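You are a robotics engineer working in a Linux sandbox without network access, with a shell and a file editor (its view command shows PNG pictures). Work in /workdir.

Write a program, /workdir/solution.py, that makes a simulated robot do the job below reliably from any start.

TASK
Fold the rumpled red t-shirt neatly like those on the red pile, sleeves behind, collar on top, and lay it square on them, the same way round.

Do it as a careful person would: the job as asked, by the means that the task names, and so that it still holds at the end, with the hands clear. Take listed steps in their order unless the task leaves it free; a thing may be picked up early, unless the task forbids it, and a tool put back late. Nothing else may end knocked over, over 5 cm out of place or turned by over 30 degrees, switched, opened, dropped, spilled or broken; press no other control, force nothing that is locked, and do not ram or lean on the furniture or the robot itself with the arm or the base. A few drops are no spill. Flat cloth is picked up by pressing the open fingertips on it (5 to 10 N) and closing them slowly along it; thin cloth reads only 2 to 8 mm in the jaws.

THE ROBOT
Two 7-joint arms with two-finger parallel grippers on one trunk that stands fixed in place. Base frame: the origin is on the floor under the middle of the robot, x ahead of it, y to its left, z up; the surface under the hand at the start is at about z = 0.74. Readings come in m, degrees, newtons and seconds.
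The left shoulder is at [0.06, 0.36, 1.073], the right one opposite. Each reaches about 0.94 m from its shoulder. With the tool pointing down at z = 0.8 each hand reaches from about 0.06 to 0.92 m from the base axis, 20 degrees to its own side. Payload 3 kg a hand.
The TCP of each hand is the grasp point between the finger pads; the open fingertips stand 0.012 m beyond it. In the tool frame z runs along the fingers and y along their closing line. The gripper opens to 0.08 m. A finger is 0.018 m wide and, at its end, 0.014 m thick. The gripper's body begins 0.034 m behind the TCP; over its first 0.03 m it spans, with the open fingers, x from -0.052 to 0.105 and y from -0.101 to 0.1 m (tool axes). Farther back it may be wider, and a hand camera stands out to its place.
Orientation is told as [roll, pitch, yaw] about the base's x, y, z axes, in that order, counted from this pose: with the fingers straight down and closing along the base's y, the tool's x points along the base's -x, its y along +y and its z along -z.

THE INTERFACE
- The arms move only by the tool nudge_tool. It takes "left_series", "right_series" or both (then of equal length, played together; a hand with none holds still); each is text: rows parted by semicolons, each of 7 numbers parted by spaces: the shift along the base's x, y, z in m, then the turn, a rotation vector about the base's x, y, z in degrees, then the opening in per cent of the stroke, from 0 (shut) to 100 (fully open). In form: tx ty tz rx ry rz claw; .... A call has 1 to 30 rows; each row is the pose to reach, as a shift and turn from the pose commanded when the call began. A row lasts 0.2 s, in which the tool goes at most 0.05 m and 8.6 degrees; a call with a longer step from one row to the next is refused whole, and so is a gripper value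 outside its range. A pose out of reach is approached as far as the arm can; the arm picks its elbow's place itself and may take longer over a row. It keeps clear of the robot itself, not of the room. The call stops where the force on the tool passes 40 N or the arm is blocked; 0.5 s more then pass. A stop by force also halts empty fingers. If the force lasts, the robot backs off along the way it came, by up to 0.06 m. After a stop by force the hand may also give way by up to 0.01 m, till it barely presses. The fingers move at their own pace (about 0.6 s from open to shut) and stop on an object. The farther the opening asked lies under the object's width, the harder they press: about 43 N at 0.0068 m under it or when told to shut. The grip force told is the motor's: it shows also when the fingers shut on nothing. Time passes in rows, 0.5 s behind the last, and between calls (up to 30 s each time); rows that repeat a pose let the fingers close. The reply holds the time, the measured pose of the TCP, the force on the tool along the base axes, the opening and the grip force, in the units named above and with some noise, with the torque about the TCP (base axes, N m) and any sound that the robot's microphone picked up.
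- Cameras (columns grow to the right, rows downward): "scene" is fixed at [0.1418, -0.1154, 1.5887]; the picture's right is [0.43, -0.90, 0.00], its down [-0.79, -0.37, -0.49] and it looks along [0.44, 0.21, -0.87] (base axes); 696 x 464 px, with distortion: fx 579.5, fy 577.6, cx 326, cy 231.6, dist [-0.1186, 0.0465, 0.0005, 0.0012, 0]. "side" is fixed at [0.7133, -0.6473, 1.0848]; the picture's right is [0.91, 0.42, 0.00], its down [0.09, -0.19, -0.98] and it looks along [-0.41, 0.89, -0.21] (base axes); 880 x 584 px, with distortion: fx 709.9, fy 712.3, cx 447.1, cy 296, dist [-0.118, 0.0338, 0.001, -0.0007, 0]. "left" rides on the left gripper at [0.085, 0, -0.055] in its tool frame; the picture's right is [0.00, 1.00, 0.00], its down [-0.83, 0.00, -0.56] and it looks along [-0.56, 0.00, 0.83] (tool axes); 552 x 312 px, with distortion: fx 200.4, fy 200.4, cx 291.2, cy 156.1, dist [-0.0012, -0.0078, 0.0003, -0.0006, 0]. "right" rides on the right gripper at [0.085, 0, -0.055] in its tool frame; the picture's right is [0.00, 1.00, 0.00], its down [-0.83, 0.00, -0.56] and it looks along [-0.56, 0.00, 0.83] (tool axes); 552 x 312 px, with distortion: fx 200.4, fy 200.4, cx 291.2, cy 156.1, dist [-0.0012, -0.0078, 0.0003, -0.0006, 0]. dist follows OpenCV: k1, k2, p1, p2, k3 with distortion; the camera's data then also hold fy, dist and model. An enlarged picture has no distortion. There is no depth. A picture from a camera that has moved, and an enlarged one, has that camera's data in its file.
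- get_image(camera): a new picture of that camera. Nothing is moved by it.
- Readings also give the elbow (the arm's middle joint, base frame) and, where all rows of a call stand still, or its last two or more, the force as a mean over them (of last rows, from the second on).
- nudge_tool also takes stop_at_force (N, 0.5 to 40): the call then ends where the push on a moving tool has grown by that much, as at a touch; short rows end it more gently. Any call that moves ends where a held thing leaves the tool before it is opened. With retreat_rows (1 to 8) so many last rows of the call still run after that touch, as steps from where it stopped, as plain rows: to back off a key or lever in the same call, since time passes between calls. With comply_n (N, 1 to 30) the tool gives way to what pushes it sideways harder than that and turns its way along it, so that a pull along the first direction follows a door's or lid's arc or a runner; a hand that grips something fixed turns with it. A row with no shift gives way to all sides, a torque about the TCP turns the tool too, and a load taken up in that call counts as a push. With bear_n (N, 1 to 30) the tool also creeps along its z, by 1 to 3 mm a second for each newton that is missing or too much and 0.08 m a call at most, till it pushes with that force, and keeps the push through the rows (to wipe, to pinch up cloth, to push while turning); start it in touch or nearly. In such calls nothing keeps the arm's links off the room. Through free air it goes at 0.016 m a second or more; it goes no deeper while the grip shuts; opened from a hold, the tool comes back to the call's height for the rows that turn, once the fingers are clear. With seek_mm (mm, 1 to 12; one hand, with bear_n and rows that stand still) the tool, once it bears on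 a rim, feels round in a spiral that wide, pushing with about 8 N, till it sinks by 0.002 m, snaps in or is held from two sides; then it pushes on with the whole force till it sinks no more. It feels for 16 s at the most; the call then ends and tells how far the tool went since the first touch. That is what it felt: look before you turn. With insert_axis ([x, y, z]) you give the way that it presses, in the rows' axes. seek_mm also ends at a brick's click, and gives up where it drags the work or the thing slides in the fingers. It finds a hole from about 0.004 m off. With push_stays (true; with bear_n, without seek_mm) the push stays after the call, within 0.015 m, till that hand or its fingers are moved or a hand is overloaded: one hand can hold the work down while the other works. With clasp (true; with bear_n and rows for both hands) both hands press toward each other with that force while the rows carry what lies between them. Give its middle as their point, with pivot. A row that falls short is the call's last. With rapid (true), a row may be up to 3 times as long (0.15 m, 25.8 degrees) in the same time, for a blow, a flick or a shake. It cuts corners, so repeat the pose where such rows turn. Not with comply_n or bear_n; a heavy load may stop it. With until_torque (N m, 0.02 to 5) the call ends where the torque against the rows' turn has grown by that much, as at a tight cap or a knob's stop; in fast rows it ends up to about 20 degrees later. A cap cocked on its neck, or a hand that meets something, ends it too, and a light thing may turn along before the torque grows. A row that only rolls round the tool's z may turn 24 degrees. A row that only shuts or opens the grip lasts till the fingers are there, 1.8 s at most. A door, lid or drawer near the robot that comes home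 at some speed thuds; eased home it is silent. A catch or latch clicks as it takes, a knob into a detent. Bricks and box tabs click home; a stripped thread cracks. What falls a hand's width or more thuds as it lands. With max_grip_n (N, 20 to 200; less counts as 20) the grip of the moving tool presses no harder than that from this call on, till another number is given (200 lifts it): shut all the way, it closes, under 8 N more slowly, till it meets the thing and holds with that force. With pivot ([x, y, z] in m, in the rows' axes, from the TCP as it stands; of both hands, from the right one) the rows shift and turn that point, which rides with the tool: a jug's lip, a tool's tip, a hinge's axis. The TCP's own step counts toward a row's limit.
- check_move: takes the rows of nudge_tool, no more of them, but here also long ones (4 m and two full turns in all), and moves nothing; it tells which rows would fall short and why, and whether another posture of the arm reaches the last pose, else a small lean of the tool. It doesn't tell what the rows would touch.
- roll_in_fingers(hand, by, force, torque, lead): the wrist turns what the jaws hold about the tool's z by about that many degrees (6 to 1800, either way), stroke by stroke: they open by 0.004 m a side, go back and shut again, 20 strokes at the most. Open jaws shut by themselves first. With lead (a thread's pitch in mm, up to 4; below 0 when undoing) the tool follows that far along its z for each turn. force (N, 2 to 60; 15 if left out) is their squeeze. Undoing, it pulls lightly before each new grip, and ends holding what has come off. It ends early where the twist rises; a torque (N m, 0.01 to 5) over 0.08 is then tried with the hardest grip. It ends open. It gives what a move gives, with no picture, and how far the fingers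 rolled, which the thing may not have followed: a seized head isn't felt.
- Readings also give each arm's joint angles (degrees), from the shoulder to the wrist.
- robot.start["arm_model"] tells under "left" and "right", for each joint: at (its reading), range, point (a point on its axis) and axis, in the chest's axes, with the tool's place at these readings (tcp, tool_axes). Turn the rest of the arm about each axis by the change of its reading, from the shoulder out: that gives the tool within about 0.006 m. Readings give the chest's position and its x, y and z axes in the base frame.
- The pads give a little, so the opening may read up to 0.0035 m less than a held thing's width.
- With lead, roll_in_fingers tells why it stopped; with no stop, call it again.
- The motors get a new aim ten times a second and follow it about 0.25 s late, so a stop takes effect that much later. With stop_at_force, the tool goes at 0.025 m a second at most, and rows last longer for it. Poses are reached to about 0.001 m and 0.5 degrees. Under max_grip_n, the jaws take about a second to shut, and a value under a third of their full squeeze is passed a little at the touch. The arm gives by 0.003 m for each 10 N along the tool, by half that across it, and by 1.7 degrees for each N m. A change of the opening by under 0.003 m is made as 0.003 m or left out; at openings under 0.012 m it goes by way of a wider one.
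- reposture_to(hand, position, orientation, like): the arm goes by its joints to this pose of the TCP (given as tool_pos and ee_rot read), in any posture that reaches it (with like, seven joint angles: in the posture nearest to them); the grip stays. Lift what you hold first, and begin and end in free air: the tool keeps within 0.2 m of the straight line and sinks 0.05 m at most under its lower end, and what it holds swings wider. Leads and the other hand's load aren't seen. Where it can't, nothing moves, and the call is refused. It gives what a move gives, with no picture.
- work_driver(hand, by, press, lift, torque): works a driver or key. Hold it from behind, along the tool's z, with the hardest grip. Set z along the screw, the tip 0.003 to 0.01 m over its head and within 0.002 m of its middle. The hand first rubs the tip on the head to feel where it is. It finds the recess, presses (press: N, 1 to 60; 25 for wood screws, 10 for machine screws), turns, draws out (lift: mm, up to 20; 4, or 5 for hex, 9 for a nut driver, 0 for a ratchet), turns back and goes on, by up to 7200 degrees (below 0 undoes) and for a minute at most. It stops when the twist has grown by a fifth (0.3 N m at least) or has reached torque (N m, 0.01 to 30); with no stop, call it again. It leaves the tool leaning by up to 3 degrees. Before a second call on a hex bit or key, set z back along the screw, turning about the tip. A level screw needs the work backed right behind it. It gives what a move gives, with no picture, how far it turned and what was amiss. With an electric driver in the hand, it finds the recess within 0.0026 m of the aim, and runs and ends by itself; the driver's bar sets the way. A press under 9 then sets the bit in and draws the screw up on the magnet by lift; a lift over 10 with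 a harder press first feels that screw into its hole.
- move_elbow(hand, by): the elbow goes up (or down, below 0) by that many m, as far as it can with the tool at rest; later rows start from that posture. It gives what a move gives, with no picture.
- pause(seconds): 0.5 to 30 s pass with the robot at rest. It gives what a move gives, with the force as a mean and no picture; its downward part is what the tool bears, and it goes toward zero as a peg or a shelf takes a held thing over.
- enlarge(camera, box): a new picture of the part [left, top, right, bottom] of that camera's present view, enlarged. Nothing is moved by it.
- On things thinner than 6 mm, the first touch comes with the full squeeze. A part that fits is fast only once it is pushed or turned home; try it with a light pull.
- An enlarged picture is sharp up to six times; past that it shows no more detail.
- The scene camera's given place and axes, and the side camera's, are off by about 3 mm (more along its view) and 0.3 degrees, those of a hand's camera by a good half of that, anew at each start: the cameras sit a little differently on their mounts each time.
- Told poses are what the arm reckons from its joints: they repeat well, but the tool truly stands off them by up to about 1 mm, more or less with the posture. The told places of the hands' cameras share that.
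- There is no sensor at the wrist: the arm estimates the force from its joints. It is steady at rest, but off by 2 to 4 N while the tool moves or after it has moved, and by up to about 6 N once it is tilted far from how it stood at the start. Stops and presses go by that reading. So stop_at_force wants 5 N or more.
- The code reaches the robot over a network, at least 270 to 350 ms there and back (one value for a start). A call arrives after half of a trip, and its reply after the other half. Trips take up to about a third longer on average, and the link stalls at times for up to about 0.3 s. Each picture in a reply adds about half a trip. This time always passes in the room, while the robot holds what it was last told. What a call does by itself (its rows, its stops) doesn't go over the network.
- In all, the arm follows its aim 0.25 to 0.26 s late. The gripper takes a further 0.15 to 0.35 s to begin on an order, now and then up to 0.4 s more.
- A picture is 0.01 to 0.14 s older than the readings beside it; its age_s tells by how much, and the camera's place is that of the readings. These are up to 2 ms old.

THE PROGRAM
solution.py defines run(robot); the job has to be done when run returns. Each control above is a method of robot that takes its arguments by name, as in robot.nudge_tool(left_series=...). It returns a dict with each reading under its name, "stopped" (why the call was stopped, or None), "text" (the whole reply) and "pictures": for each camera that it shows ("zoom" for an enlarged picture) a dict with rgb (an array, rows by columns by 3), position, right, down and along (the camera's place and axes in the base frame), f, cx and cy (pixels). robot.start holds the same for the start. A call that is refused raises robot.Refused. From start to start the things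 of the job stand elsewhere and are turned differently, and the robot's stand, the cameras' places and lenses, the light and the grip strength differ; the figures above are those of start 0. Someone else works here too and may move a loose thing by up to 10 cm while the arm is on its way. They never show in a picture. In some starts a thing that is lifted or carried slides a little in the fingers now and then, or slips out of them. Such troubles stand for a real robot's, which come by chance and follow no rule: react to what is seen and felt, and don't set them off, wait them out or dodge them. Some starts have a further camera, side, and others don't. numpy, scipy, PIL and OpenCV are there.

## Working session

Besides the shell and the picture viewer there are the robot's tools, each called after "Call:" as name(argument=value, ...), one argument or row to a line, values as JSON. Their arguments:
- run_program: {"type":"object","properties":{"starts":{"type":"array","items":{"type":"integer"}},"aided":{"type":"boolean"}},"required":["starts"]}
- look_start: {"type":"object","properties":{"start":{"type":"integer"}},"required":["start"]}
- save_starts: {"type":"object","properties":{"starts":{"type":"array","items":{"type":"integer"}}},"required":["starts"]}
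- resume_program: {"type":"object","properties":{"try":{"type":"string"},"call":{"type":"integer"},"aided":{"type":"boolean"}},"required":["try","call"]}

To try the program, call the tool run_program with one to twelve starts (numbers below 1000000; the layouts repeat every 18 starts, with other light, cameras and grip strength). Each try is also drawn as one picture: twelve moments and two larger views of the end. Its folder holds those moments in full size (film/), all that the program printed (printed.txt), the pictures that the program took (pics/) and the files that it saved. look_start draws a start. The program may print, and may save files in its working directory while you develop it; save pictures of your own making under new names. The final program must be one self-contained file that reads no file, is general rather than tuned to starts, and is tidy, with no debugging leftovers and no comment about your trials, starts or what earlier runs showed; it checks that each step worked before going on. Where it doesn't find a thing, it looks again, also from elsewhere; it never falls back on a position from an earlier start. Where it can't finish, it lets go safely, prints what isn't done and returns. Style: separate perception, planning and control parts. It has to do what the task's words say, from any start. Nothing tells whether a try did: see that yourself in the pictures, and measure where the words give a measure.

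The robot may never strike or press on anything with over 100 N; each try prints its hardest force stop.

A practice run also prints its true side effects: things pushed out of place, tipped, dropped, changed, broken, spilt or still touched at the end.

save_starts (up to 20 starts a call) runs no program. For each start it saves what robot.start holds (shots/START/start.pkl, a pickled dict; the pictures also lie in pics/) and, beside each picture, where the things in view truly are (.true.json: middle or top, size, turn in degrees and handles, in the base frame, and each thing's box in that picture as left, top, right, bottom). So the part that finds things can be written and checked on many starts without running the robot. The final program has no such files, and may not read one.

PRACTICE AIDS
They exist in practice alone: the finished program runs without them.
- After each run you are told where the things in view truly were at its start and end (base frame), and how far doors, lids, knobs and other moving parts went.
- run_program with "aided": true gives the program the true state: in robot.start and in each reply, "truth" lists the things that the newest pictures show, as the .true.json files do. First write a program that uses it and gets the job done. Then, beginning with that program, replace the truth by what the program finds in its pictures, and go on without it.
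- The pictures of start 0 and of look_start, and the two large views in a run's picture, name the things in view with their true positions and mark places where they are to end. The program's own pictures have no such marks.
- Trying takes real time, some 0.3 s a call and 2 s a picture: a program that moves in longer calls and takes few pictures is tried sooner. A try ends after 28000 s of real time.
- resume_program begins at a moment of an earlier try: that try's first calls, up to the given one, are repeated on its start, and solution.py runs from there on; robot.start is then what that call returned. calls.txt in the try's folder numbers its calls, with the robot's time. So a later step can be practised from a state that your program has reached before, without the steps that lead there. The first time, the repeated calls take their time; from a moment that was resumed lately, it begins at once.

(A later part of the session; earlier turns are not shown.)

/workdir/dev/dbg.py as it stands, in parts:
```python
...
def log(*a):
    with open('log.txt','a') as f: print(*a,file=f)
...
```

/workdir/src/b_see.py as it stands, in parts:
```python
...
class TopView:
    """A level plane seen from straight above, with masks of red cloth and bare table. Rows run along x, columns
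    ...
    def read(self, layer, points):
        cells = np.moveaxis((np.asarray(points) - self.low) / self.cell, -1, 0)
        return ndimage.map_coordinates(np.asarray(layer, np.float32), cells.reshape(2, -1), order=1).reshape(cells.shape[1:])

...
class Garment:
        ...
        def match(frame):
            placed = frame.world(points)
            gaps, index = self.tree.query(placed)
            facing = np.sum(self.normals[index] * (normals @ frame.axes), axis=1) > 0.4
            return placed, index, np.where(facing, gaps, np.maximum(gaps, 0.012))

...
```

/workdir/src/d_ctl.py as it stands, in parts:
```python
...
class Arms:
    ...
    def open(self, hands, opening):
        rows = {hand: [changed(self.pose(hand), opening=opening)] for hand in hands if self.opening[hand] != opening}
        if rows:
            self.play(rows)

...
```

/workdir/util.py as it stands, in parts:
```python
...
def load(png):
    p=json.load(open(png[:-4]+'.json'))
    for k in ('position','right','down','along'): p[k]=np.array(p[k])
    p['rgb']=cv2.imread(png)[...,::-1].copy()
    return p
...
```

Call:
run_program(
  starts=[199,201,203,204,205,206,207,208,210,211,212,213],
  aided=true,
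)

```text
start 199: the program ran to its end; ended at 309 s after 153 calls; force stops 0; side effects: none; picture: runs/032_start199/film.png
truly, at the start (base frame, m): red t-shirt middle [0.604, 0.049, 0.756], its own corners (two of the hem, then the upper outer ends) [[0.549, -0.022, 0.742], [0.738, -0.031, 0.752], [0.688, 0.061, 0.749], [0.591, 0.16, 0.741]], the middle of its top edge [0.698, 0.033, 0.747], 36% lying open; folded red t-shirt middle [0.585, 0.383, 0.77], turned -72.0 degrees; red clamp bar middle [0.522, -0.447, 0.758], turned 0.0 degrees; folded red t-shirt middle [0.588, 0.394, 0.75], turned -74.0 degrees; bar rest middle [0.522, -0.475, 0.746], turned -90.0 degrees; cork strip middle [0.522, -0.503, 0.755], turned 0.0 degrees
truly, at the end (base frame, m): red t-shirt middle [0.581, 0.39, 0.793], its own corners (two of the hem, then the upper outer ends) [[0.643, 0.433, 0.787], [0.661, 0.4, 0.789], [0.586, 0.406, 0.799], [0.56, 0.413, 0.792]], the middle of its top edge [0.67, 0.424, 0.788], 28% lying open; folded red t-shirt middle [0.582, 0.385, 0.77], turned -71.0 degrees; red clamp bar middle [0.522, -0.447, 0.758], turned 0.0 degrees; folded red t-shirt middle [0.587, 0.394, 0.75], turned -74.0 degrees
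a move was stopped: stopped in row 3 (left hand): the held thing left the tool; the commanded pose is now the measured one

start 201: the program ran to its end; ended at 464 s after 242 calls; force stops 0; side effects: none; picture: runs/032_start201/film.png
truly, at the start (base frame, m): red t-shirt middle [0.498, -0.024, 0.756], its own corners (two of the hem, then the upper outer ends) [[0.416, -0.06, 0.742], [0.577, -0.159, 0.752], [0.577, -0.054, 0.749], [0.54, 0.079, 0.741]], the middle of its top edge [0.573, -0.083, 0.747], 36% lying open; red clamp bar middle [0.472, -0.447, 0.758], turned 0.0 degrees; folded red t-shirt middle [0.417, 0.387, 0.77], turned -91.0 degrees; bar rest middle [0.472, -0.475, 0.746], turned -90.0 degrees; folded red t-shirt middle [0.422, 0.392, 0.75], turned -93.0 degrees; cork strip middle [0.472, -0.503, 0.755], turned 0.0 degrees
truly, at the end (base frame, m): red t-shirt middle [0.52, 0.02, 0.743], its own corners (two of the hem, then the upper outer ends) [[0.758, -0.021, 0.751], [0.562, -0.216, 0.745], [0.298, -0.071, 0.741], [0.607, 0.244, 0.747]], the middle of its top edge [0.394, 0.138, 0.742], 98% lying open; folded red t-shirt middle [0.417, 0.387, 0.77], turned -91.0 degrees; folded red t-shirt middle [0.422, 0.392, 0.75], turned -93.0 degrees
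the left hand holds no cloth
the left hand holds no cloth
the left hand holds no cloth
the left hand holds no cloth
the left hand holds no cloth

start 203: the program ran to its end; ended at 298 s after 148 calls; force stops 0; side effects: none; picture: runs/032_start203/film.png
truly, at the start (base frame, m): red t-shirt middle [0.579, 0.05, 0.756], its own corners (two of the hem, then the upper outer ends) [[0.513, -0.01, 0.742], [0.697, -0.051, 0.752], [0.663, 0.048, 0.749], [0.585, 0.162, 0.741]], the middle of its top edge [0.669, 0.019, 0.747], 36% lying open; folded red t-shirt middle [0.489, 0.354, 0.77], turned -112.0 degrees; folded red t-shirt middle [0.492, 0.356, 0.75], turned -115.0 degrees; red clamp bar middle [0.522, -0.447, 0.758], turned 0.0 degrees; bar rest middle [0.522, -0.475, 0.746], turned -90.0 degrees
truly, at the end (base frame, m): red t-shirt middle [0.497, 0.351, 0.792], its own corners (two of the hem, then the upper outer ends) [[0.574, 0.345, 0.788], [0.56, 0.294, 0.789], [0.502, 0.369, 0.799], [0.491, 0.375, 0.786]], the middle of its top edge [0.586, 0.322, 0.785], 29% lying open; folded red t-shirt middle [0.489, 0.355, 0.77], turned -112.0 degrees; folded red t-shirt middle [0.492, 0.356, 0.75], turned -115.0 degrees; red clamp bar middle [0.522, -0.447, 0.758], turned 0.0 degrees

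start 204: the program ran to its end; ended at 369 s after 190 calls; force stops 0; side effects: none; picture: runs/032_start204/film.png
truly, at the start (base frame, m): red t-shirt middle [0.509, -0.001, 0.756], its own corners (two of the hem, then the upper outer ends) [[0.451, -0.068, 0.742], [0.639, -0.089, 0.752], [0.593, 0.006, 0.749], [0.503, 0.111, 0.741]], the middle of its top edge [0.602, -0.022, 0.747], 37% lying open; folded red t-shirt middle [0.554, 0.352, 0.77], turned -59.0 degrees; folded red t-shirt middle [0.554, 0.358, 0.75], turned -61.0 degrees; red clamp bar middle [0.472, -0.447, 0.758], turned 0.0 degrees; bar rest middle [0.472, -0.475, 0.746], turned -90.0 degrees; cork strip middle [0.472, -0.503, 0.755], turned 0.0 degrees
truly, at the end (base frame, m): red t-shirt middle [0.55, 0.345, 0.792], its own corners (two of the hem, then the upper outer ends) [[0.611, 0.41, 0.789], [0.656, 0.354, 0.788], [0.553, 0.363, 0.793], [0.539, 0.334, 0.786]], the middle of its top edge [0.621, 0.396, 0.787], 30% lying open; folded red t-shirt middle [0.541, 0.357, 0.77], turned -56.0 degrees; red clamp bar middle [0.472, -0.447, 0.758], turned 0.0 degrees; folded red t-shirt middle [0.552, 0.358, 0.75], turned -61.0 degrees; bar rest middle [0.472, -0.475, 0.746], turned -90.0 degrees; cork strip middle [0.472, -0.503, 0.755], turned 0.0 degrees
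the left hand holds no cloth
the left hand holds no cloth

start 205: the program ran to its end; ended at 134 s after 63 calls; force stops 1, the hardest at 46 N; side effects: dyed tee is still touched; picture: runs/032_start205/film.png
truly, at the start (base frame, m): red t-shirt middle [0.682, 0.0, 0.756], its own corners (two of the hem, then the upper outer ends) [[0.611, -0.053, 0.742], [0.79, -0.113, 0.752], [0.766, -0.011, 0.749], [0.7, 0.111, 0.741]], the middle of its top edge [0.769, -0.04, 0.747], 36% lying open; red clamp bar middle [0.672, -0.447, 0.758], turned 0.0 degrees; bar rest middle [0.672, -0.475, 0.746], turned -90.0 degrees; cork strip middle [0.672, -0.503, 0.755], turned 0.0 degrees
truly, at the end (base frame, m): red t-shirt middle [0.607, -0.052, 0.743], its own corners (two of the hem, then the upper outer ends) [[0.835, -0.02, 0.752], [0.692, -0.264, 0.749], [0.453, -0.193, 0.705], [0.661, 0.164, 0.746]], the middle of its top edge [0.462, 0.035, 0.743], 88% lying open; folded red t-shirt middle [0.777, 0.394, 0.77], turned -74.0 degrees; folded red t-shirt middle [0.781, 0.405, 0.75], turned -77.0 degrees; red clamp bar middle [0.672, -0.447, 0.758], turned 0.0 degrees; bar rest middle [0.672, -0.475, 0.746], turned -90.0 degrees
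the right hand holds no cloth
EXC Trouble('a move was stopped: stopped in row 1 (right hand): the force on the tool passed its limit at 46 N (the readings are from after the stop); the

start 206: the program ran to its end; ended at 299 s after 172 calls; force stops 0; side effects: none; picture: runs/032_start206/film.png
truly, at the start (base frame, m): red t-shirt middle [0.543, 0.038, 0.756], its own corners (two of the hem, then the upper outer ends) [[0.457, 0.015, 0.742], [0.601, -0.107, 0.752], [0.617, -0.004, 0.749], [0.601, 0.134, 0.741]], the middle of its top edge [0.608, -0.032, 0.747], 37% lying open; folded red t-shirt middle [0.467, 0.285, 0.77], turned -79.0 degrees; folded red t-shirt middle [0.472, 0.295, 0.75], turned -82.0 degrees; red clamp bar middle [0.472, -0.447, 0.758], turned 0.0 degrees; bar rest middle [0.472, -0.475, 0.746], turned -90.0 degrees; cork strip middle [0.472, -0.503, 0.755], turned 0.0 degrees
truly, at the end (base frame, m): red t-shirt middle [0.543, 0.038, 0.756], its own corners (two of the hem, then the upper outer ends) [[0.457, 0.015, 0.742], [0.601, -0.107, 0.752], [0.617, -0.004, 0.749], [0.601, 0.134, 0.741]], the middle of its top edge [0.608, -0.032, 0.747], 37% lying open; folded red t-shirt middle [0.467, 0.285, 0.77], turned -79.0 degrees; folded red t-shirt middle [0.472, 0.295, 0.75], turned -82.0 degrees
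something on the table has been moved
something on the table has been moved
something on the table has been moved
something on the table has been moved
something on the table has been moved
something on the table has been moved
something on the table has been moved
something on the table has been moved
something on the table has been moved
something on the table has been moved
something on the table has been moved
something on the table has been moved

start 207: the program ran to its end; ended at 488 s after 240 calls; force stops 0; side effects: none; picture: runs/032_start207/film.png
truly, at the start (base frame, m): red t-shirt middle [0.552, 0.112, 0.756], its own corners (two of the hem, then the upper outer ends) [[0.492, 0.047, 0.742], [0.679, 0.021, 0.752], [0.637, 0.117, 0.749], [0.549, 0.224, 0.741]], the middle of its top edge [0.645, 0.089, 0.747], 36% lying open; folded red t-shirt middle [0.653, 0.43, 0.77], turned -60.0 degrees; folded red t-shirt middle [0.654, 0.437, 0.75], turned -63.0 degrees; red clamp bar middle [0.572, -0.347, 0.758], turned 0.0 degrees; bar rest middle [0.572, -0.375, 0.746], turned -90.0 degrees; cork strip middle [0.572, -0.403, 0.755], turned 0.0 degrees
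truly, at the end (base frame, m): red t-shirt middle [0.683, -0.039, 0.747], its own corners (two of the hem, then the upper outer ends) [[0.627, -0.272, 0.742], [0.873, -0.163, 0.755], [0.843, 0.138, 0.744], [0.465, -0.026, 0.741]], the middle of its top edge [0.66, 0.045, 0.742], 85% lying open; red clamp bar middle [0.572, -0.347, 0.758], turned 0.0 degrees; bar rest middle [0.572, -0.375, 0.746], turned -90.0 degrees; cork strip middle [0.572, -0.403, 0.755], turned 0.0 degrees; rake brush leaflet middle [0.846, -0.58, 0.873], turned -90.0 degrees
the left hand holds no cloth
the left hand holds no cloth
the left hand holds no cloth

start 208: the program ran to its end; ended at 484 s after 232 calls; force stops 0; side effects: none; picture: runs/032_start208/film.png
truly, at the start (base frame, m): red t-shirt middle [0.568, -0.011, 0.756], its own corners (two of the hem, then the upper outer ends) [[0.495, -0.062, 0.742], [0.673, -0.126, 0.752], [0.651, -0.023, 0.749], [0.588, 0.1, 0.741]], the middle of its top edge [0.653, -0.052, 0.747], 37% lying open; red clamp bar middle [0.572, -0.447, 0.758], turned 0.0 degrees; folded red t-shirt middle [0.497, 0.392, 0.77], turned -96.0 degrees; bar rest middle [0.572, -0.475, 0.746], turned -90.0 degrees; folded red t-shirt middle [0.502, 0.396, 0.75], turned -98.0 degrees; cork strip middle [0.572, -0.503, 0.755], turned 0.0 degrees
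truly, at the end (base frame, m): red t-shirt middle [0.571, 0.034, 0.745], its own corners (two of the hem, then the upper outer ends) [[0.808, 0.002, 0.752], [0.611, -0.197, 0.743], [0.347, -0.056, 0.743], [0.663, 0.249, 0.742]], the middle of its top edge [0.458, 0.146, 0.742], 94% lying open; folded red t-shirt middle [0.497, 0.392, 0.77], turned -96.0 degrees; folded red t-shirt middle [0.502, 0.396, 0.75], turned -98.0 degrees
the left hand holds no cloth

start 210: the program ran to its end; ended at 271 s after 174 calls; force stops 0; side effects: none; picture: runs/032_start210/film.png
truly, at the start (base frame, m): red t-shirt middle [0.516, 0.021, 0.756], its own corners (two of the hem, then the upper outer ends) [[0.434, -0.015, 0.742], [0.595, -0.114, 0.752], [0.595, -0.009, 0.749], [0.559, 0.124, 0.741]], the middle of its top edge [0.591, -0.038, 0.747], 36% lying open; folded red t-shirt middle [0.458, 0.425, 0.77], turned -95.0 degrees; folded red t-shirt middle [0.464, 0.429, 0.75], turned -97.0 degrees; red clamp bar middle [0.472, -0.397, 0.758], turned 0.0 degrees; bar rest middle [0.472, -0.425, 0.746], turned -90.0 degrees; cork strip middle [0.472, -0.453, 0.755], turned 0.0 degrees
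truly, at the end (base frame, m): red t-shirt middle [0.516, 0.021, 0.756], its own corners (two of the hem, then the upper outer ends) [[0.434, -0.015, 0.742], [0.595, -0.114, 0.752], [0.595, -0.009, 0.749], [0.559, 0.124, 0.741]], the middle of its top edge [0.591, -0.038, 0.747], 36% lying open; folded red t-shirt middle [0.458, 0.425, 0.77], turned -95.0 degrees; red clamp bar middle [0.472, -0.397, 0.758], turned 0.0 degrees; folded red t-shirt middle [0.464, 0.429, 0.75], turned -97.0 degrees; bar rest middle [0.472, -0.425, 0.746], turned -90.0 degrees
something on the table has been moved
something on the table has been moved
something on the table has been moved
something on the table has been moved
something on the table has been moved
something on the table has been moved
something on the table has been moved
something on the table has been moved
something on the table has been moved
something on the table has been moved
something on the table has been moved
something on the table has been moved

start 211: the program ran to its end; ended at 489 s after 240 calls; force stops 0; side effects: none; picture: runs/032_start211/film.png
truly, at the start (base frame, m): red t-shirt middle [0.604, -0.023, 0.756], its own corners (two of the hem, then the upper outer ends) [[0.527, -0.067, 0.742], [0.696, -0.15, 0.752], [0.686, -0.045, 0.749], [0.636, 0.084, 0.741]], the middle of its top edge [0.685, -0.074, 0.747], 36% lying open; folded red t-shirt middle [0.568, 0.385, 0.77], turned -63.0 degrees; folded red t-shirt middle [0.569, 0.393, 0.75], turned -65.0 degrees; red clamp bar middle [0.522, -0.447, 0.758], turned 0.0 degrees; bar rest middle [0.522, -0.475, 0.746], turned -90.0 degrees; cork strip middle [0.522, -0.503, 0.755], turned 0.0 degrees
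truly, at the end (base frame, m): red t-shirt middle [0.645, 0.039, 0.745], its own corners (two of the hem, then the upper outer ends) [[0.57, 0.259, 0.752], [0.816, 0.159, 0.758], [0.804, -0.15, 0.746], [0.425, 0.071, 0.741]], the middle of its top edge [0.583, -0.102, 0.742], 88% lying open; folded red t-shirt middle [0.568, 0.385, 0.77], turned -63.0 degrees; red clamp bar middle [0.522, -0.447, 0.758], turned 0.0 degrees; folded red t-shirt middle [0.569, 0.393, 0.75], turned -65.0 degrees
the left hand holds no cloth
the left hand holds no cloth
the left hand holds no cloth
the left hand holds no cloth

start 212: the program ran to its end; ended at 407 s after 209 calls; force stops 0; side effects: none; picture: runs/032_start212/film.png
truly, at the start (base frame, m): red t-shirt middle [0.569, 0.0, 0.756], its own corners (two of the hem, then the upper outer ends) [[0.498, -0.053, 0.742], [0.678, -0.112, 0.752], [0.653, -0.01, 0.749], [0.586, 0.111, 0.741]], the middle of its top edge [0.656, -0.039, 0.747], 36% lying open; folded red t-shirt middle [0.458, 0.338, 0.77], turned -83.0 degrees; folded red t-shirt middle [0.463, 0.347, 0.75], turned -85.0 degrees; red clamp bar middle [0.522, -0.497, 0.758], turned 0.0 degrees; bar rest middle [0.522, -0.525, 0.746], turned -90.0 degrees
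truly, at the end (base frame, m): red t-shirt middle [0.447, 0.341, 0.793], its own corners (two of the hem, then the upper outer ends) [[0.53, 0.365, 0.788], [0.541, 0.328, 0.793], [0.434, 0.37, 0.802], [0.422, 0.366, 0.786]], the middle of its top edge [0.523, 0.35, 0.786], 29% lying open; folded red t-shirt middle [0.458, 0.338, 0.77], turned -83.0 degrees; folded red t-shirt middle [0.463, 0.347, 0.75], turned -85.0 degrees
the left hand holds no cloth
the left hand holds no cloth

start 213: the program ran to its end; ended at 486 s after 240 calls; force stops 0; side effects: none; picture: runs/032_start213/film.png
truly, at the start (base frame, m): red t-shirt middle [0.509, -0.037, 0.756], its own corners (two of the hem, then the upper outer ends) [[0.456, -0.108, 0.742], [0.644, -0.114, 0.752], [0.592, -0.023, 0.749], [0.494, 0.074, 0.741]], the middle of its top edge [0.603, -0.05, 0.747], 36% lying open; folded red t-shirt middle [0.41, 0.304, 0.77], turned -99.0 degrees; folded red t-shirt middle [0.415, 0.308, 0.75], turned -102.0 degrees; red clamp bar middle [0.472, -0.497, 0.758], turned 0.0 degrees; bar rest middle [0.472, -0.525, 0.746], turned -90.0 degrees; cork strip middle [0.472, -0.553, 0.755], turned 0.0 degrees
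truly, at the end (base frame, m): red t-shirt middle [0.528, -0.076, 0.744], its own corners (two of the hem, then the upper outer ends) [[0.765, -0.119, 0.753], [0.619, -0.245, 0.758], [0.32, -0.175, 0.744], [0.594, 0.105, 0.741]], the middle of its top edge [0.395, 0.041, 0.742], 89% lying open; folded red t-shirt middle [0.41, 0.304, 0.77], turned -99.0 degrees; folded red t-shirt middle [0.415, 0.308, 0.75], turned -102.0 degrees
the left hand holds no cloth
the left hand holds no cloth
the left hand holds no cloth
the left hand holds no cloth
the left hand holds no cloth
```

```bash
cd /workdir && cat > seq.py <<'E'
# seq.py runs : one line per step
import sys,re,glob
for pat in sys.argv[1:]:
  for d in sorted(glob.glob('runs/'+pat)):
    o=[]; L=open(d+'/log.txt').read().split('\n')
    for i,l in enumerate(L):
        if l.startswith('> detail'): o.append('\n   v'+l.split()[2] if '-v' in sys.argv else '| v'+l.split()[2])
        m=re.match(r'> plan_(\w+)',l)
        if m: o.append({'side_hang':'SIDE','shoulder_hang':'SHLD','side_fold':'sf','half_fold':'hf','transfer':'tr'}.get(m.group(1),m.group(1)))
        if re.match(r'> find_open_body B',l): o.append('B'+''.join(x[0] for x in re.findall('True|False',l)))
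        if l.startswith('> swapped') and float(l.split()[2])>0.0002: o.append('sw%.0f'%(float(l.split()[2])*1e4))
        if l.startswith('[pinch'):
            g=[x[4]+re.search(r'gap (\S+)',x).group(1) for x in L[i+1:i+3] if re.match(r'    [lr] ',x) and float(re.search(r'gap (\S+)',x).group(1))<15]
            o+=g
        if l.startswith('[') and 'stopped' in l: o.append('STOP')
        if 'let_go/' in l: o.append('X')
    print(d[5:],' '.join(o[2:]))
E
python3 seq.py '032_*' | cut -c1-520
```

```text
032_start199 | v3 SIDE l2.4 r5.1 | v4 SHLD l2.1 r2.4 | v5 BTT sf r2.4 l1.8 | v6 sf r2.1 l1.2 STOP X | v7 sf r1.8 l2.1 | v8 hf l3.0 r5.4 | v9 | v10 tr l5.1 | v11
032_start201 | v3 SIDE l2.3 r2.6 | v4 SHLD l2.3 r2.3 | v5 BTT sf r2.3 l0.0 X | v6 BFF SHLD l2.3 r2.3 | v7 BTT sf r2.3 l0.0 X | v8 BFF SHLD l2.3 r2.3 | v9 BTT sf r2.3 l0.0 X | v10 BFF SHLD l2.3 r2.3 | v11 BTT sf r2.6 l0.0 X | v12 BFF SHLD l2.3 r2.3 | v13 BTT sf r2.3 l0.0 X | v14 BFF SHLD l2.3 r2.3
032_start203 | v3 SIDE l2.5 r2.4 | v4 SHLD l2.3 r3.0 | v5 BTF SHLD l2.4 r2.7 | v6 BTT sf r2.4 l1.5 | v7 sf r2.4 l1.4 | v8 hf l1.8 r3.1 | v9 | v10 tr l2.9 | v11
032_start204 | v3 SIDE l2.2 r3.0 | v4 SHLD l2.4 r3.2 | v5 BTF SHLD l2.6 r3.2 | v6 BTT sf r2.6 l1.8 | v7 sf r2.1 l0.0 X | v8 sf r2.2 l0.0 X | v9 sf r3.0 l2.4 | v10 hf l2.6 r3.0 | v11 | v12 tr l5.0 | v13
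032_start205 | v3 SIDE l2.0 r5.5 | v4 SHLD l2.0 r2.3 | v5 BFF SHLD l2.9 r0.0 STOP
032_start206 | v3 SIDE sw32 X | v4 SIDE sw67 X | v5 SIDE sw160 X | v6 SIDE sw78 X | v7 SIDE sw60 X | v8 SIDE sw28 X | v9 SIDE sw63 X | v10 SIDE sw66 X | v11 SIDE sw31 X | v12 SIDE sw58 X | v13 SIDE sw28 X | v14 SIDE sw38 X
032_start207 | v3 SIDE l2.3 r2.9 | v4 SHLD l2.3 r2.3 | v5 BTF SHLD l2.3 r2.3 | v6 BTF SHLD l2.3 r2.1 | v7 BTT sf r2.3 l0.0 X | v8 BFF SHLD l2.3 r2.9 | v9 BTT sf r2.3 l0.0 X | v10 BFF SHLD l2.3 r3.1 | v11 BTF sf r3.1 l1.6 | v12 sf r2.3 l0.0 X | v13 SIDE l2.1 r3.4 | v14 SIDE l2.9 r2.9
032_start208 | v3 SIDE l2.6 r2.6 | v4 SHLD l2.1 r3.1 | v5 BTT sf r2.3 l1.8 | v6 sf r1.8 l0.0 X | v7 SIDE l2.1 r3.1 | v8 SIDE l2.6 r2.6 | v9 BFF SIDE l2.6 r2.6 | v10 BFF SHLD l2.3 r3.4 | v11 BFF SHLD l2.6 r2.9 | v12 BFF SHLD l2.6 r3.1 | v13 BFF SHLD l2.6 r2.6 | v14 BFF SHLD l2.3 r2.9
032_start210 | v3 SIDE sw268 X | v4 SIDE sw265 X | v5 SIDE sw269 X | v6 SIDE sw262 X | v7 SIDE sw270 X | v8 SIDE sw268 X | v9 SIDE sw265 X | v10 SIDE sw260 X | v11 SIDE sw262 X | v12 SIDE sw266 X | v13 SIDE sw268 X | v14 SIDE sw270 X
032_start211 | v3 SIDE l2.6 r3.2 | v4 SHLD l2.4 r3.2 | v5 BTF SHLD l2.6 r3.1 | v6 BTT sf r2.6 l0.0 X | v7 BFF SHLD l2.6 r3.1 | v8 BTT sf r2.4 l0.0 X | v9 BFF SHLD l2.6 r3.4 | v10 BTF sf r3.4 l2.7 | v11 sf r2.6 l0.0 X | v12 sf r3.6 l0.0 X | v13 SIDE l3.9 r6.1 | v14 SIDE l3.1 r2.9
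032_start212 | v3 SIDE l2.3 r2.3 | v4 SHLD l2.3 r2.3 | v5 BFF SHLD l2.3 r2.3 | v6 BTT sf r2.0 l0.0 X | v7 BFF SHLD l2.2 r2.9 | v8 BTF sf r2.2 l0.9 | v9 sf r2.2 l0.0 X | v10 sf r1.8 l1.8 | v11 hf l2.3 r2.3 | v12 | v13 tr l4.7 | v14
032_start213 | v3 SIDE l2.0 r2.8 | v4 SHLD l2.2 r2.2 | v5 BTT sf r2.8 l0.0 X | v6 BFF SHLD l2.4 r2.2 | v7 BTF SHLD l2.2 r2.4 | v8 BTT sf r2.4 l0.0 X | v9 BFF SHLD l2.2 r2.2 | v10 BTT sf r2.6 l0.0 X | v11 BFF SHLD l2.4 r3.2 | v12 BTT sf r2.6 l0.0 X | v13 BFF SHLD l2.4 r3.2 | v14 BTF sf r2.2 l0.0 X
```

```bash
cd /workdir && python3 vv.py 5 0.75 032_start201:5,6,7,8 032_start199:7 032_start208:5,6,7,8,9,10,11,14 032_start205:4,5; ls runs/032_start210/pics | head -30 | tr '\n' ' '; tail -22 runs/032_start205/log.txt | cut -c1-230
```

```text
(1168, 1830, 3)
000_left.json 000_left.png 000_right.json 000_right.png 000_scene.json 000_scene.png 000_side.json 000_side.png 005_right.json 005_right.png 006_left.json 006_left.png 007_scene.json 007_scene.png 009_right.json 009_right.png 012_right.json 012_right.png 013_left.json 013_left.png 014_scene.json 014_scene.png 015_zoom.json 015_zoom.png 020_left.json 020_left.png 021_zoom.json 021_zoom.png 025_right.json 025_right.png During handling of the above exception, another exception occurred:

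Traceback (most recent call last):
  File "solution.py", line 989, in _lrun
    try: _run(s)
         ~~~~^^^
  File "solution.py", line 928, in run
    self.let_go()
    ~~~~~~~~~~~^^
  File "solution.py", line 916, in let_go
    self.arms.open(HANDS, 60)
    ~~~~~~~~~~~~~~^^^^^^^^^^^
  File "solution.py", line 750, in open
    self.play(rows)
    ~~~~~~~~~^^^^^^
  File "solution.py", line 951, in _lplay
    try: _play(s,rows,**o)
         ~~~~~^^^^^^^^^^^^
  File "solution.py", line 719, in play
    raise Trouble(f"a move was stopped: {self.readings['stopped']}")
<run_path>.Trouble: a move was stopped: stopped in row 1 (right hand): the force on the tool passed its limit at 46 N (the readings are from after the stop); the commanded pose is now the measured one
```

View /workdir/view/a.png

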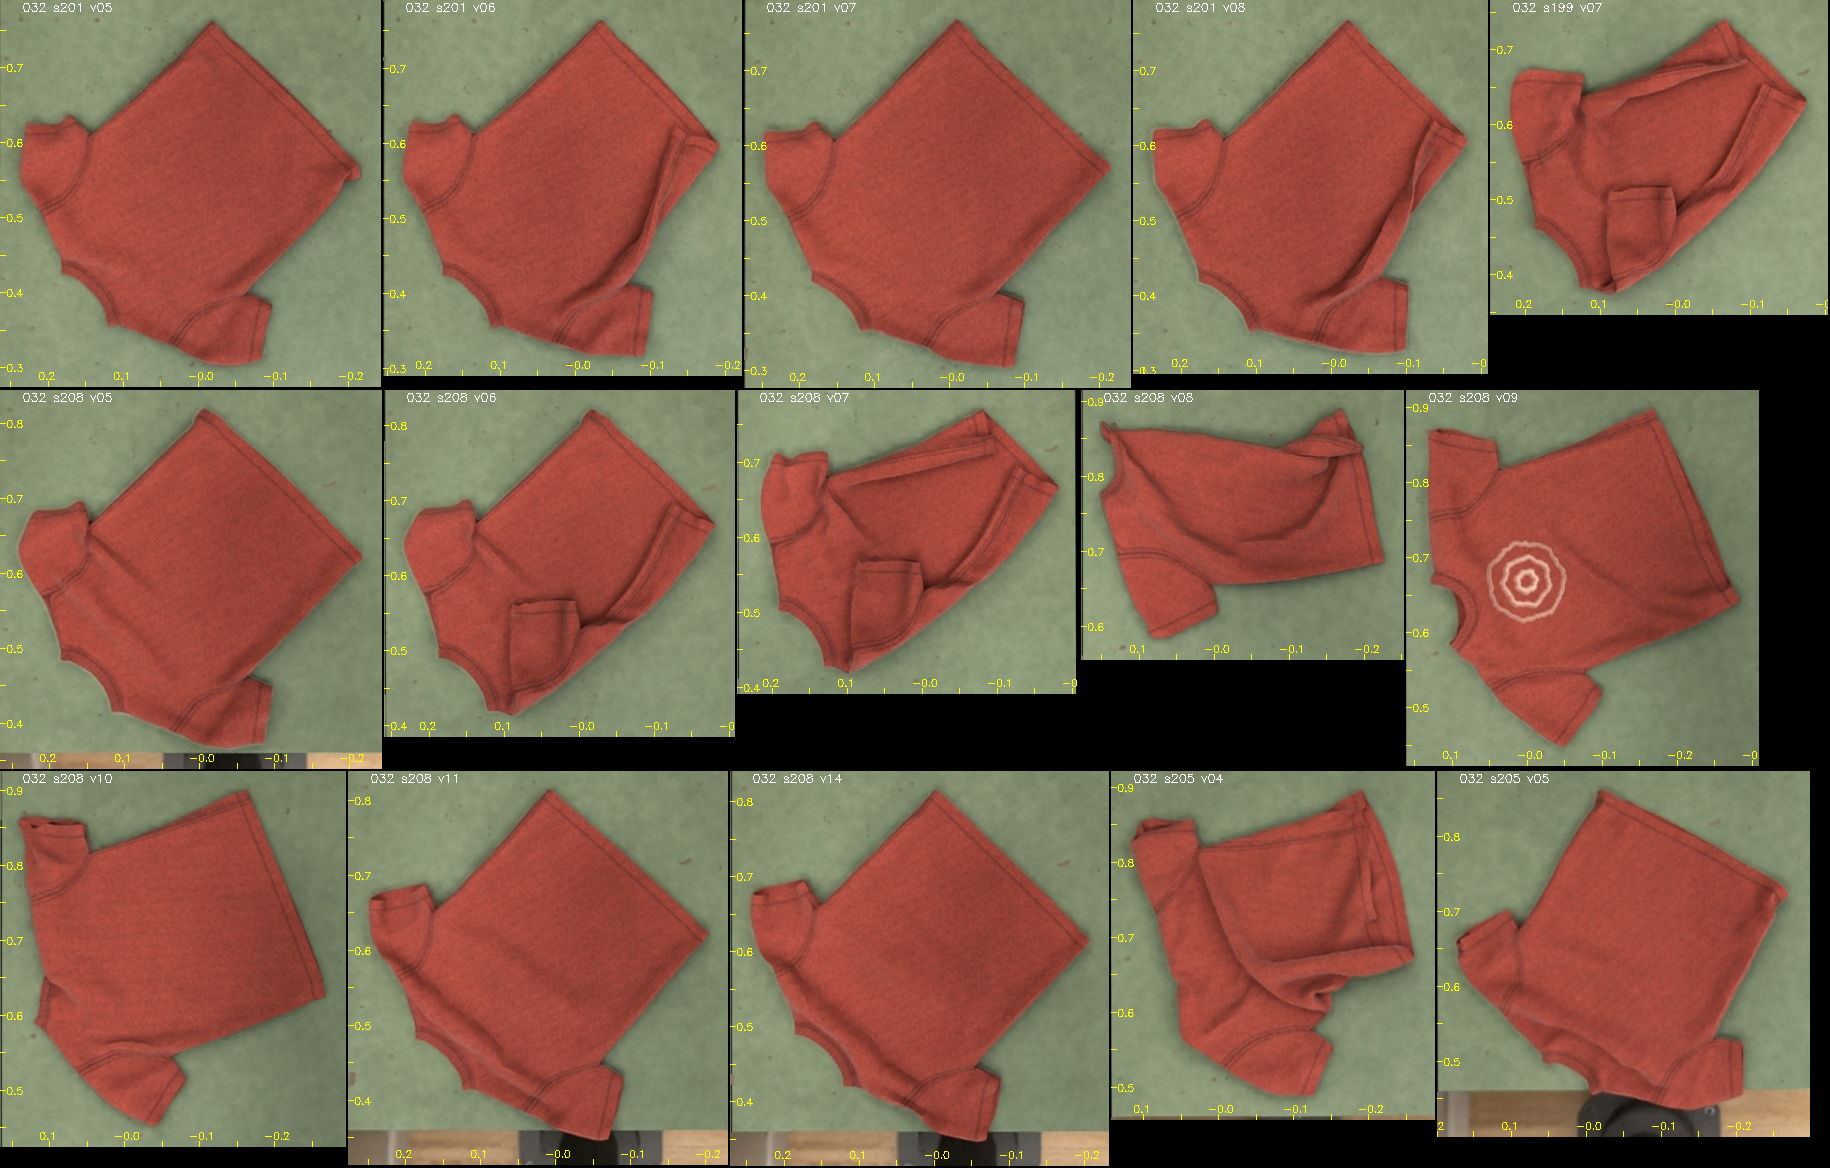

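```bash
cd /workdir && python3 vv.py 4 0.95 032_start{199,203,204,212}:L4  032_start{199,203,204,212}:L3 032_start{199,203,204,212}:L1; cp view/a.png view/b.png; cat > /tmp/q.py <<'E'
import sys,json,numpy as np,cv2,glob
exec(open('/workdir/src/a_head.py').read()); exec(open('/workdir/src/b_see.py').read())
T=[]
for d in ('206','210'):
  for f in sorted(glob.glob(f'runs/032_start{d}/pics/*scene.png'))[3:5]:
    p=json.load(open(f[:-3]+'json')); p['rgb']=cv2.imread(f)[...,::-1]
    v=TopView([p],0.745,(0.15,-0.7),(1.1,0.7),0.0035)
    im=v.rgb.copy(); im[v.table]=im[v.table]*0.5+(0,110,0); im[v.red]=im[v.red]*0.5+(120,0,0)
    T.append(np.clip(im,0,255).astype(np.uint8)[::-1,::-1])
a=np.hstack(T)[...,::-1]; b=cv2.imread('view/b.png'); W=max(a.shape[1],b.shape[1]); pad=lambda x:np.pad(x,((0,0),(0,W-x.shape[1]),(0,0)))
cv2.imwrite('view/a.png',np.vstack([pad(b),pad(a)]))
E
python3 /tmp/q.py; grep -B9 -A3 'stopped in' runs/032_start199/log.txt | cut -c1-150 | tail -12;  grep -B9 -A1 'stopped in' runs/032_start205/log.txt | cut -c1-150 | head -11
```

```text
(981, 1624, 3)
[go] t=171.3 real=701 
    l 0.648 0.215 0.848 | -47 -0 -0 | F 1 -2 -2 | gap 35.7 | el 0.28 0.31 1.31 | q 12 28 1 115 -1 37 -32
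[open/take] t=172.9 real=702 
    l 0.648 0.216 0.848 | -47 -0 -0 | F 1 -1 -2 | gap 32.7 | el 0.28 0.31 1.31 | q 12 28 1 115 -1 37 -33
[pinch/take] t=174.4 real=705 
    l 0.648 0.216 0.758 | -47 0 -0 | F 0 -2 -1 | gap 32.7 | el 0.32 0.30 1.27 | q 13 39 1 113 -2 28 -32
[pinch/take] t=176.3 real=718 
    l 0.648 0.215 0.755 | -47 0 -0 | F -1 0 6 | gap 1.2 | el 0.32 0.30 1.26 | q 12 40 1 113 -1 27 -32
[carry_out] t=177.5 real=726 stopped in row 3 (left hand): the held thing left the tool; the commanded pose is now the measured one
    l 0.637 0.207 0.793 | -47 -0 0 | F -2 -1 -2 | gap 0.0 | el 0.30 0.30 1.29 | q 14 34 1 116 -2 31 -31
[open/let_go] t=179.2 real=728 
    l 0.637 0.208 0.793 | -47 -0 0 | F -2 -1 -2 | gap 48.6 | el 0.30 0.30 1.29 | q 14 34 1 116 -2 31 -31
    l 0.594 0.134 0.848 | -133 0 0 | F 1 2 2 | gap 33.1 | el 0.26 0.30 1.32 | q 14 25 9 121 -7 35 -105
    r 0.440 -0.124 0.848 | 87 0 -0 | F -1 -0 1 | gap 33.1 | el 0.17 -0.29 1.37 | q 32 9 0 148 -0 24 -55
> swapped 0.00000
[pinch/take] t=129.7 real=464 
    l 0.594 0.134 0.758 | -133 0 -0 | F 1 2 1 | gap 33.1 | el 0.30 0.29 1.28 | q 15 37 8 118 -10 25 -103
    r 0.441 -0.124 0.758 | 88 -0 -0 | F -1 -1 1 | gap 33.1 | el 0.24 -0.25 1.33 | q 31 25 0 144 -2 11 -55
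[pinch/take] t=132.0 real=486 
    l 0.595 0.134 0.754 | -133 0 -0 | F -1 0 7 | gap 2.9 | el 0.31 0.28 1.27 | q 15 38 8 118 -10 25 -103
    r 0.439 -0.124 0.750 | 88 -0 -0 | F -2 1 2 | gap 0.0 | el 0.24 -0.25 1.32 | q 31 26 0 144 -2 10 -55
[open/let_go] t=134.2 real=526 stopped in row 1 (right hand): the force on the tool passed its limit at 46 N (the readings are from after the stop); t
    l 0.595 0.134 0.755 | -133 0 -0 | F 0 1 2 | gap 47.8 | el 0.31 0.28 1.27 | q 14 37 8 118 -10 25 -103
```

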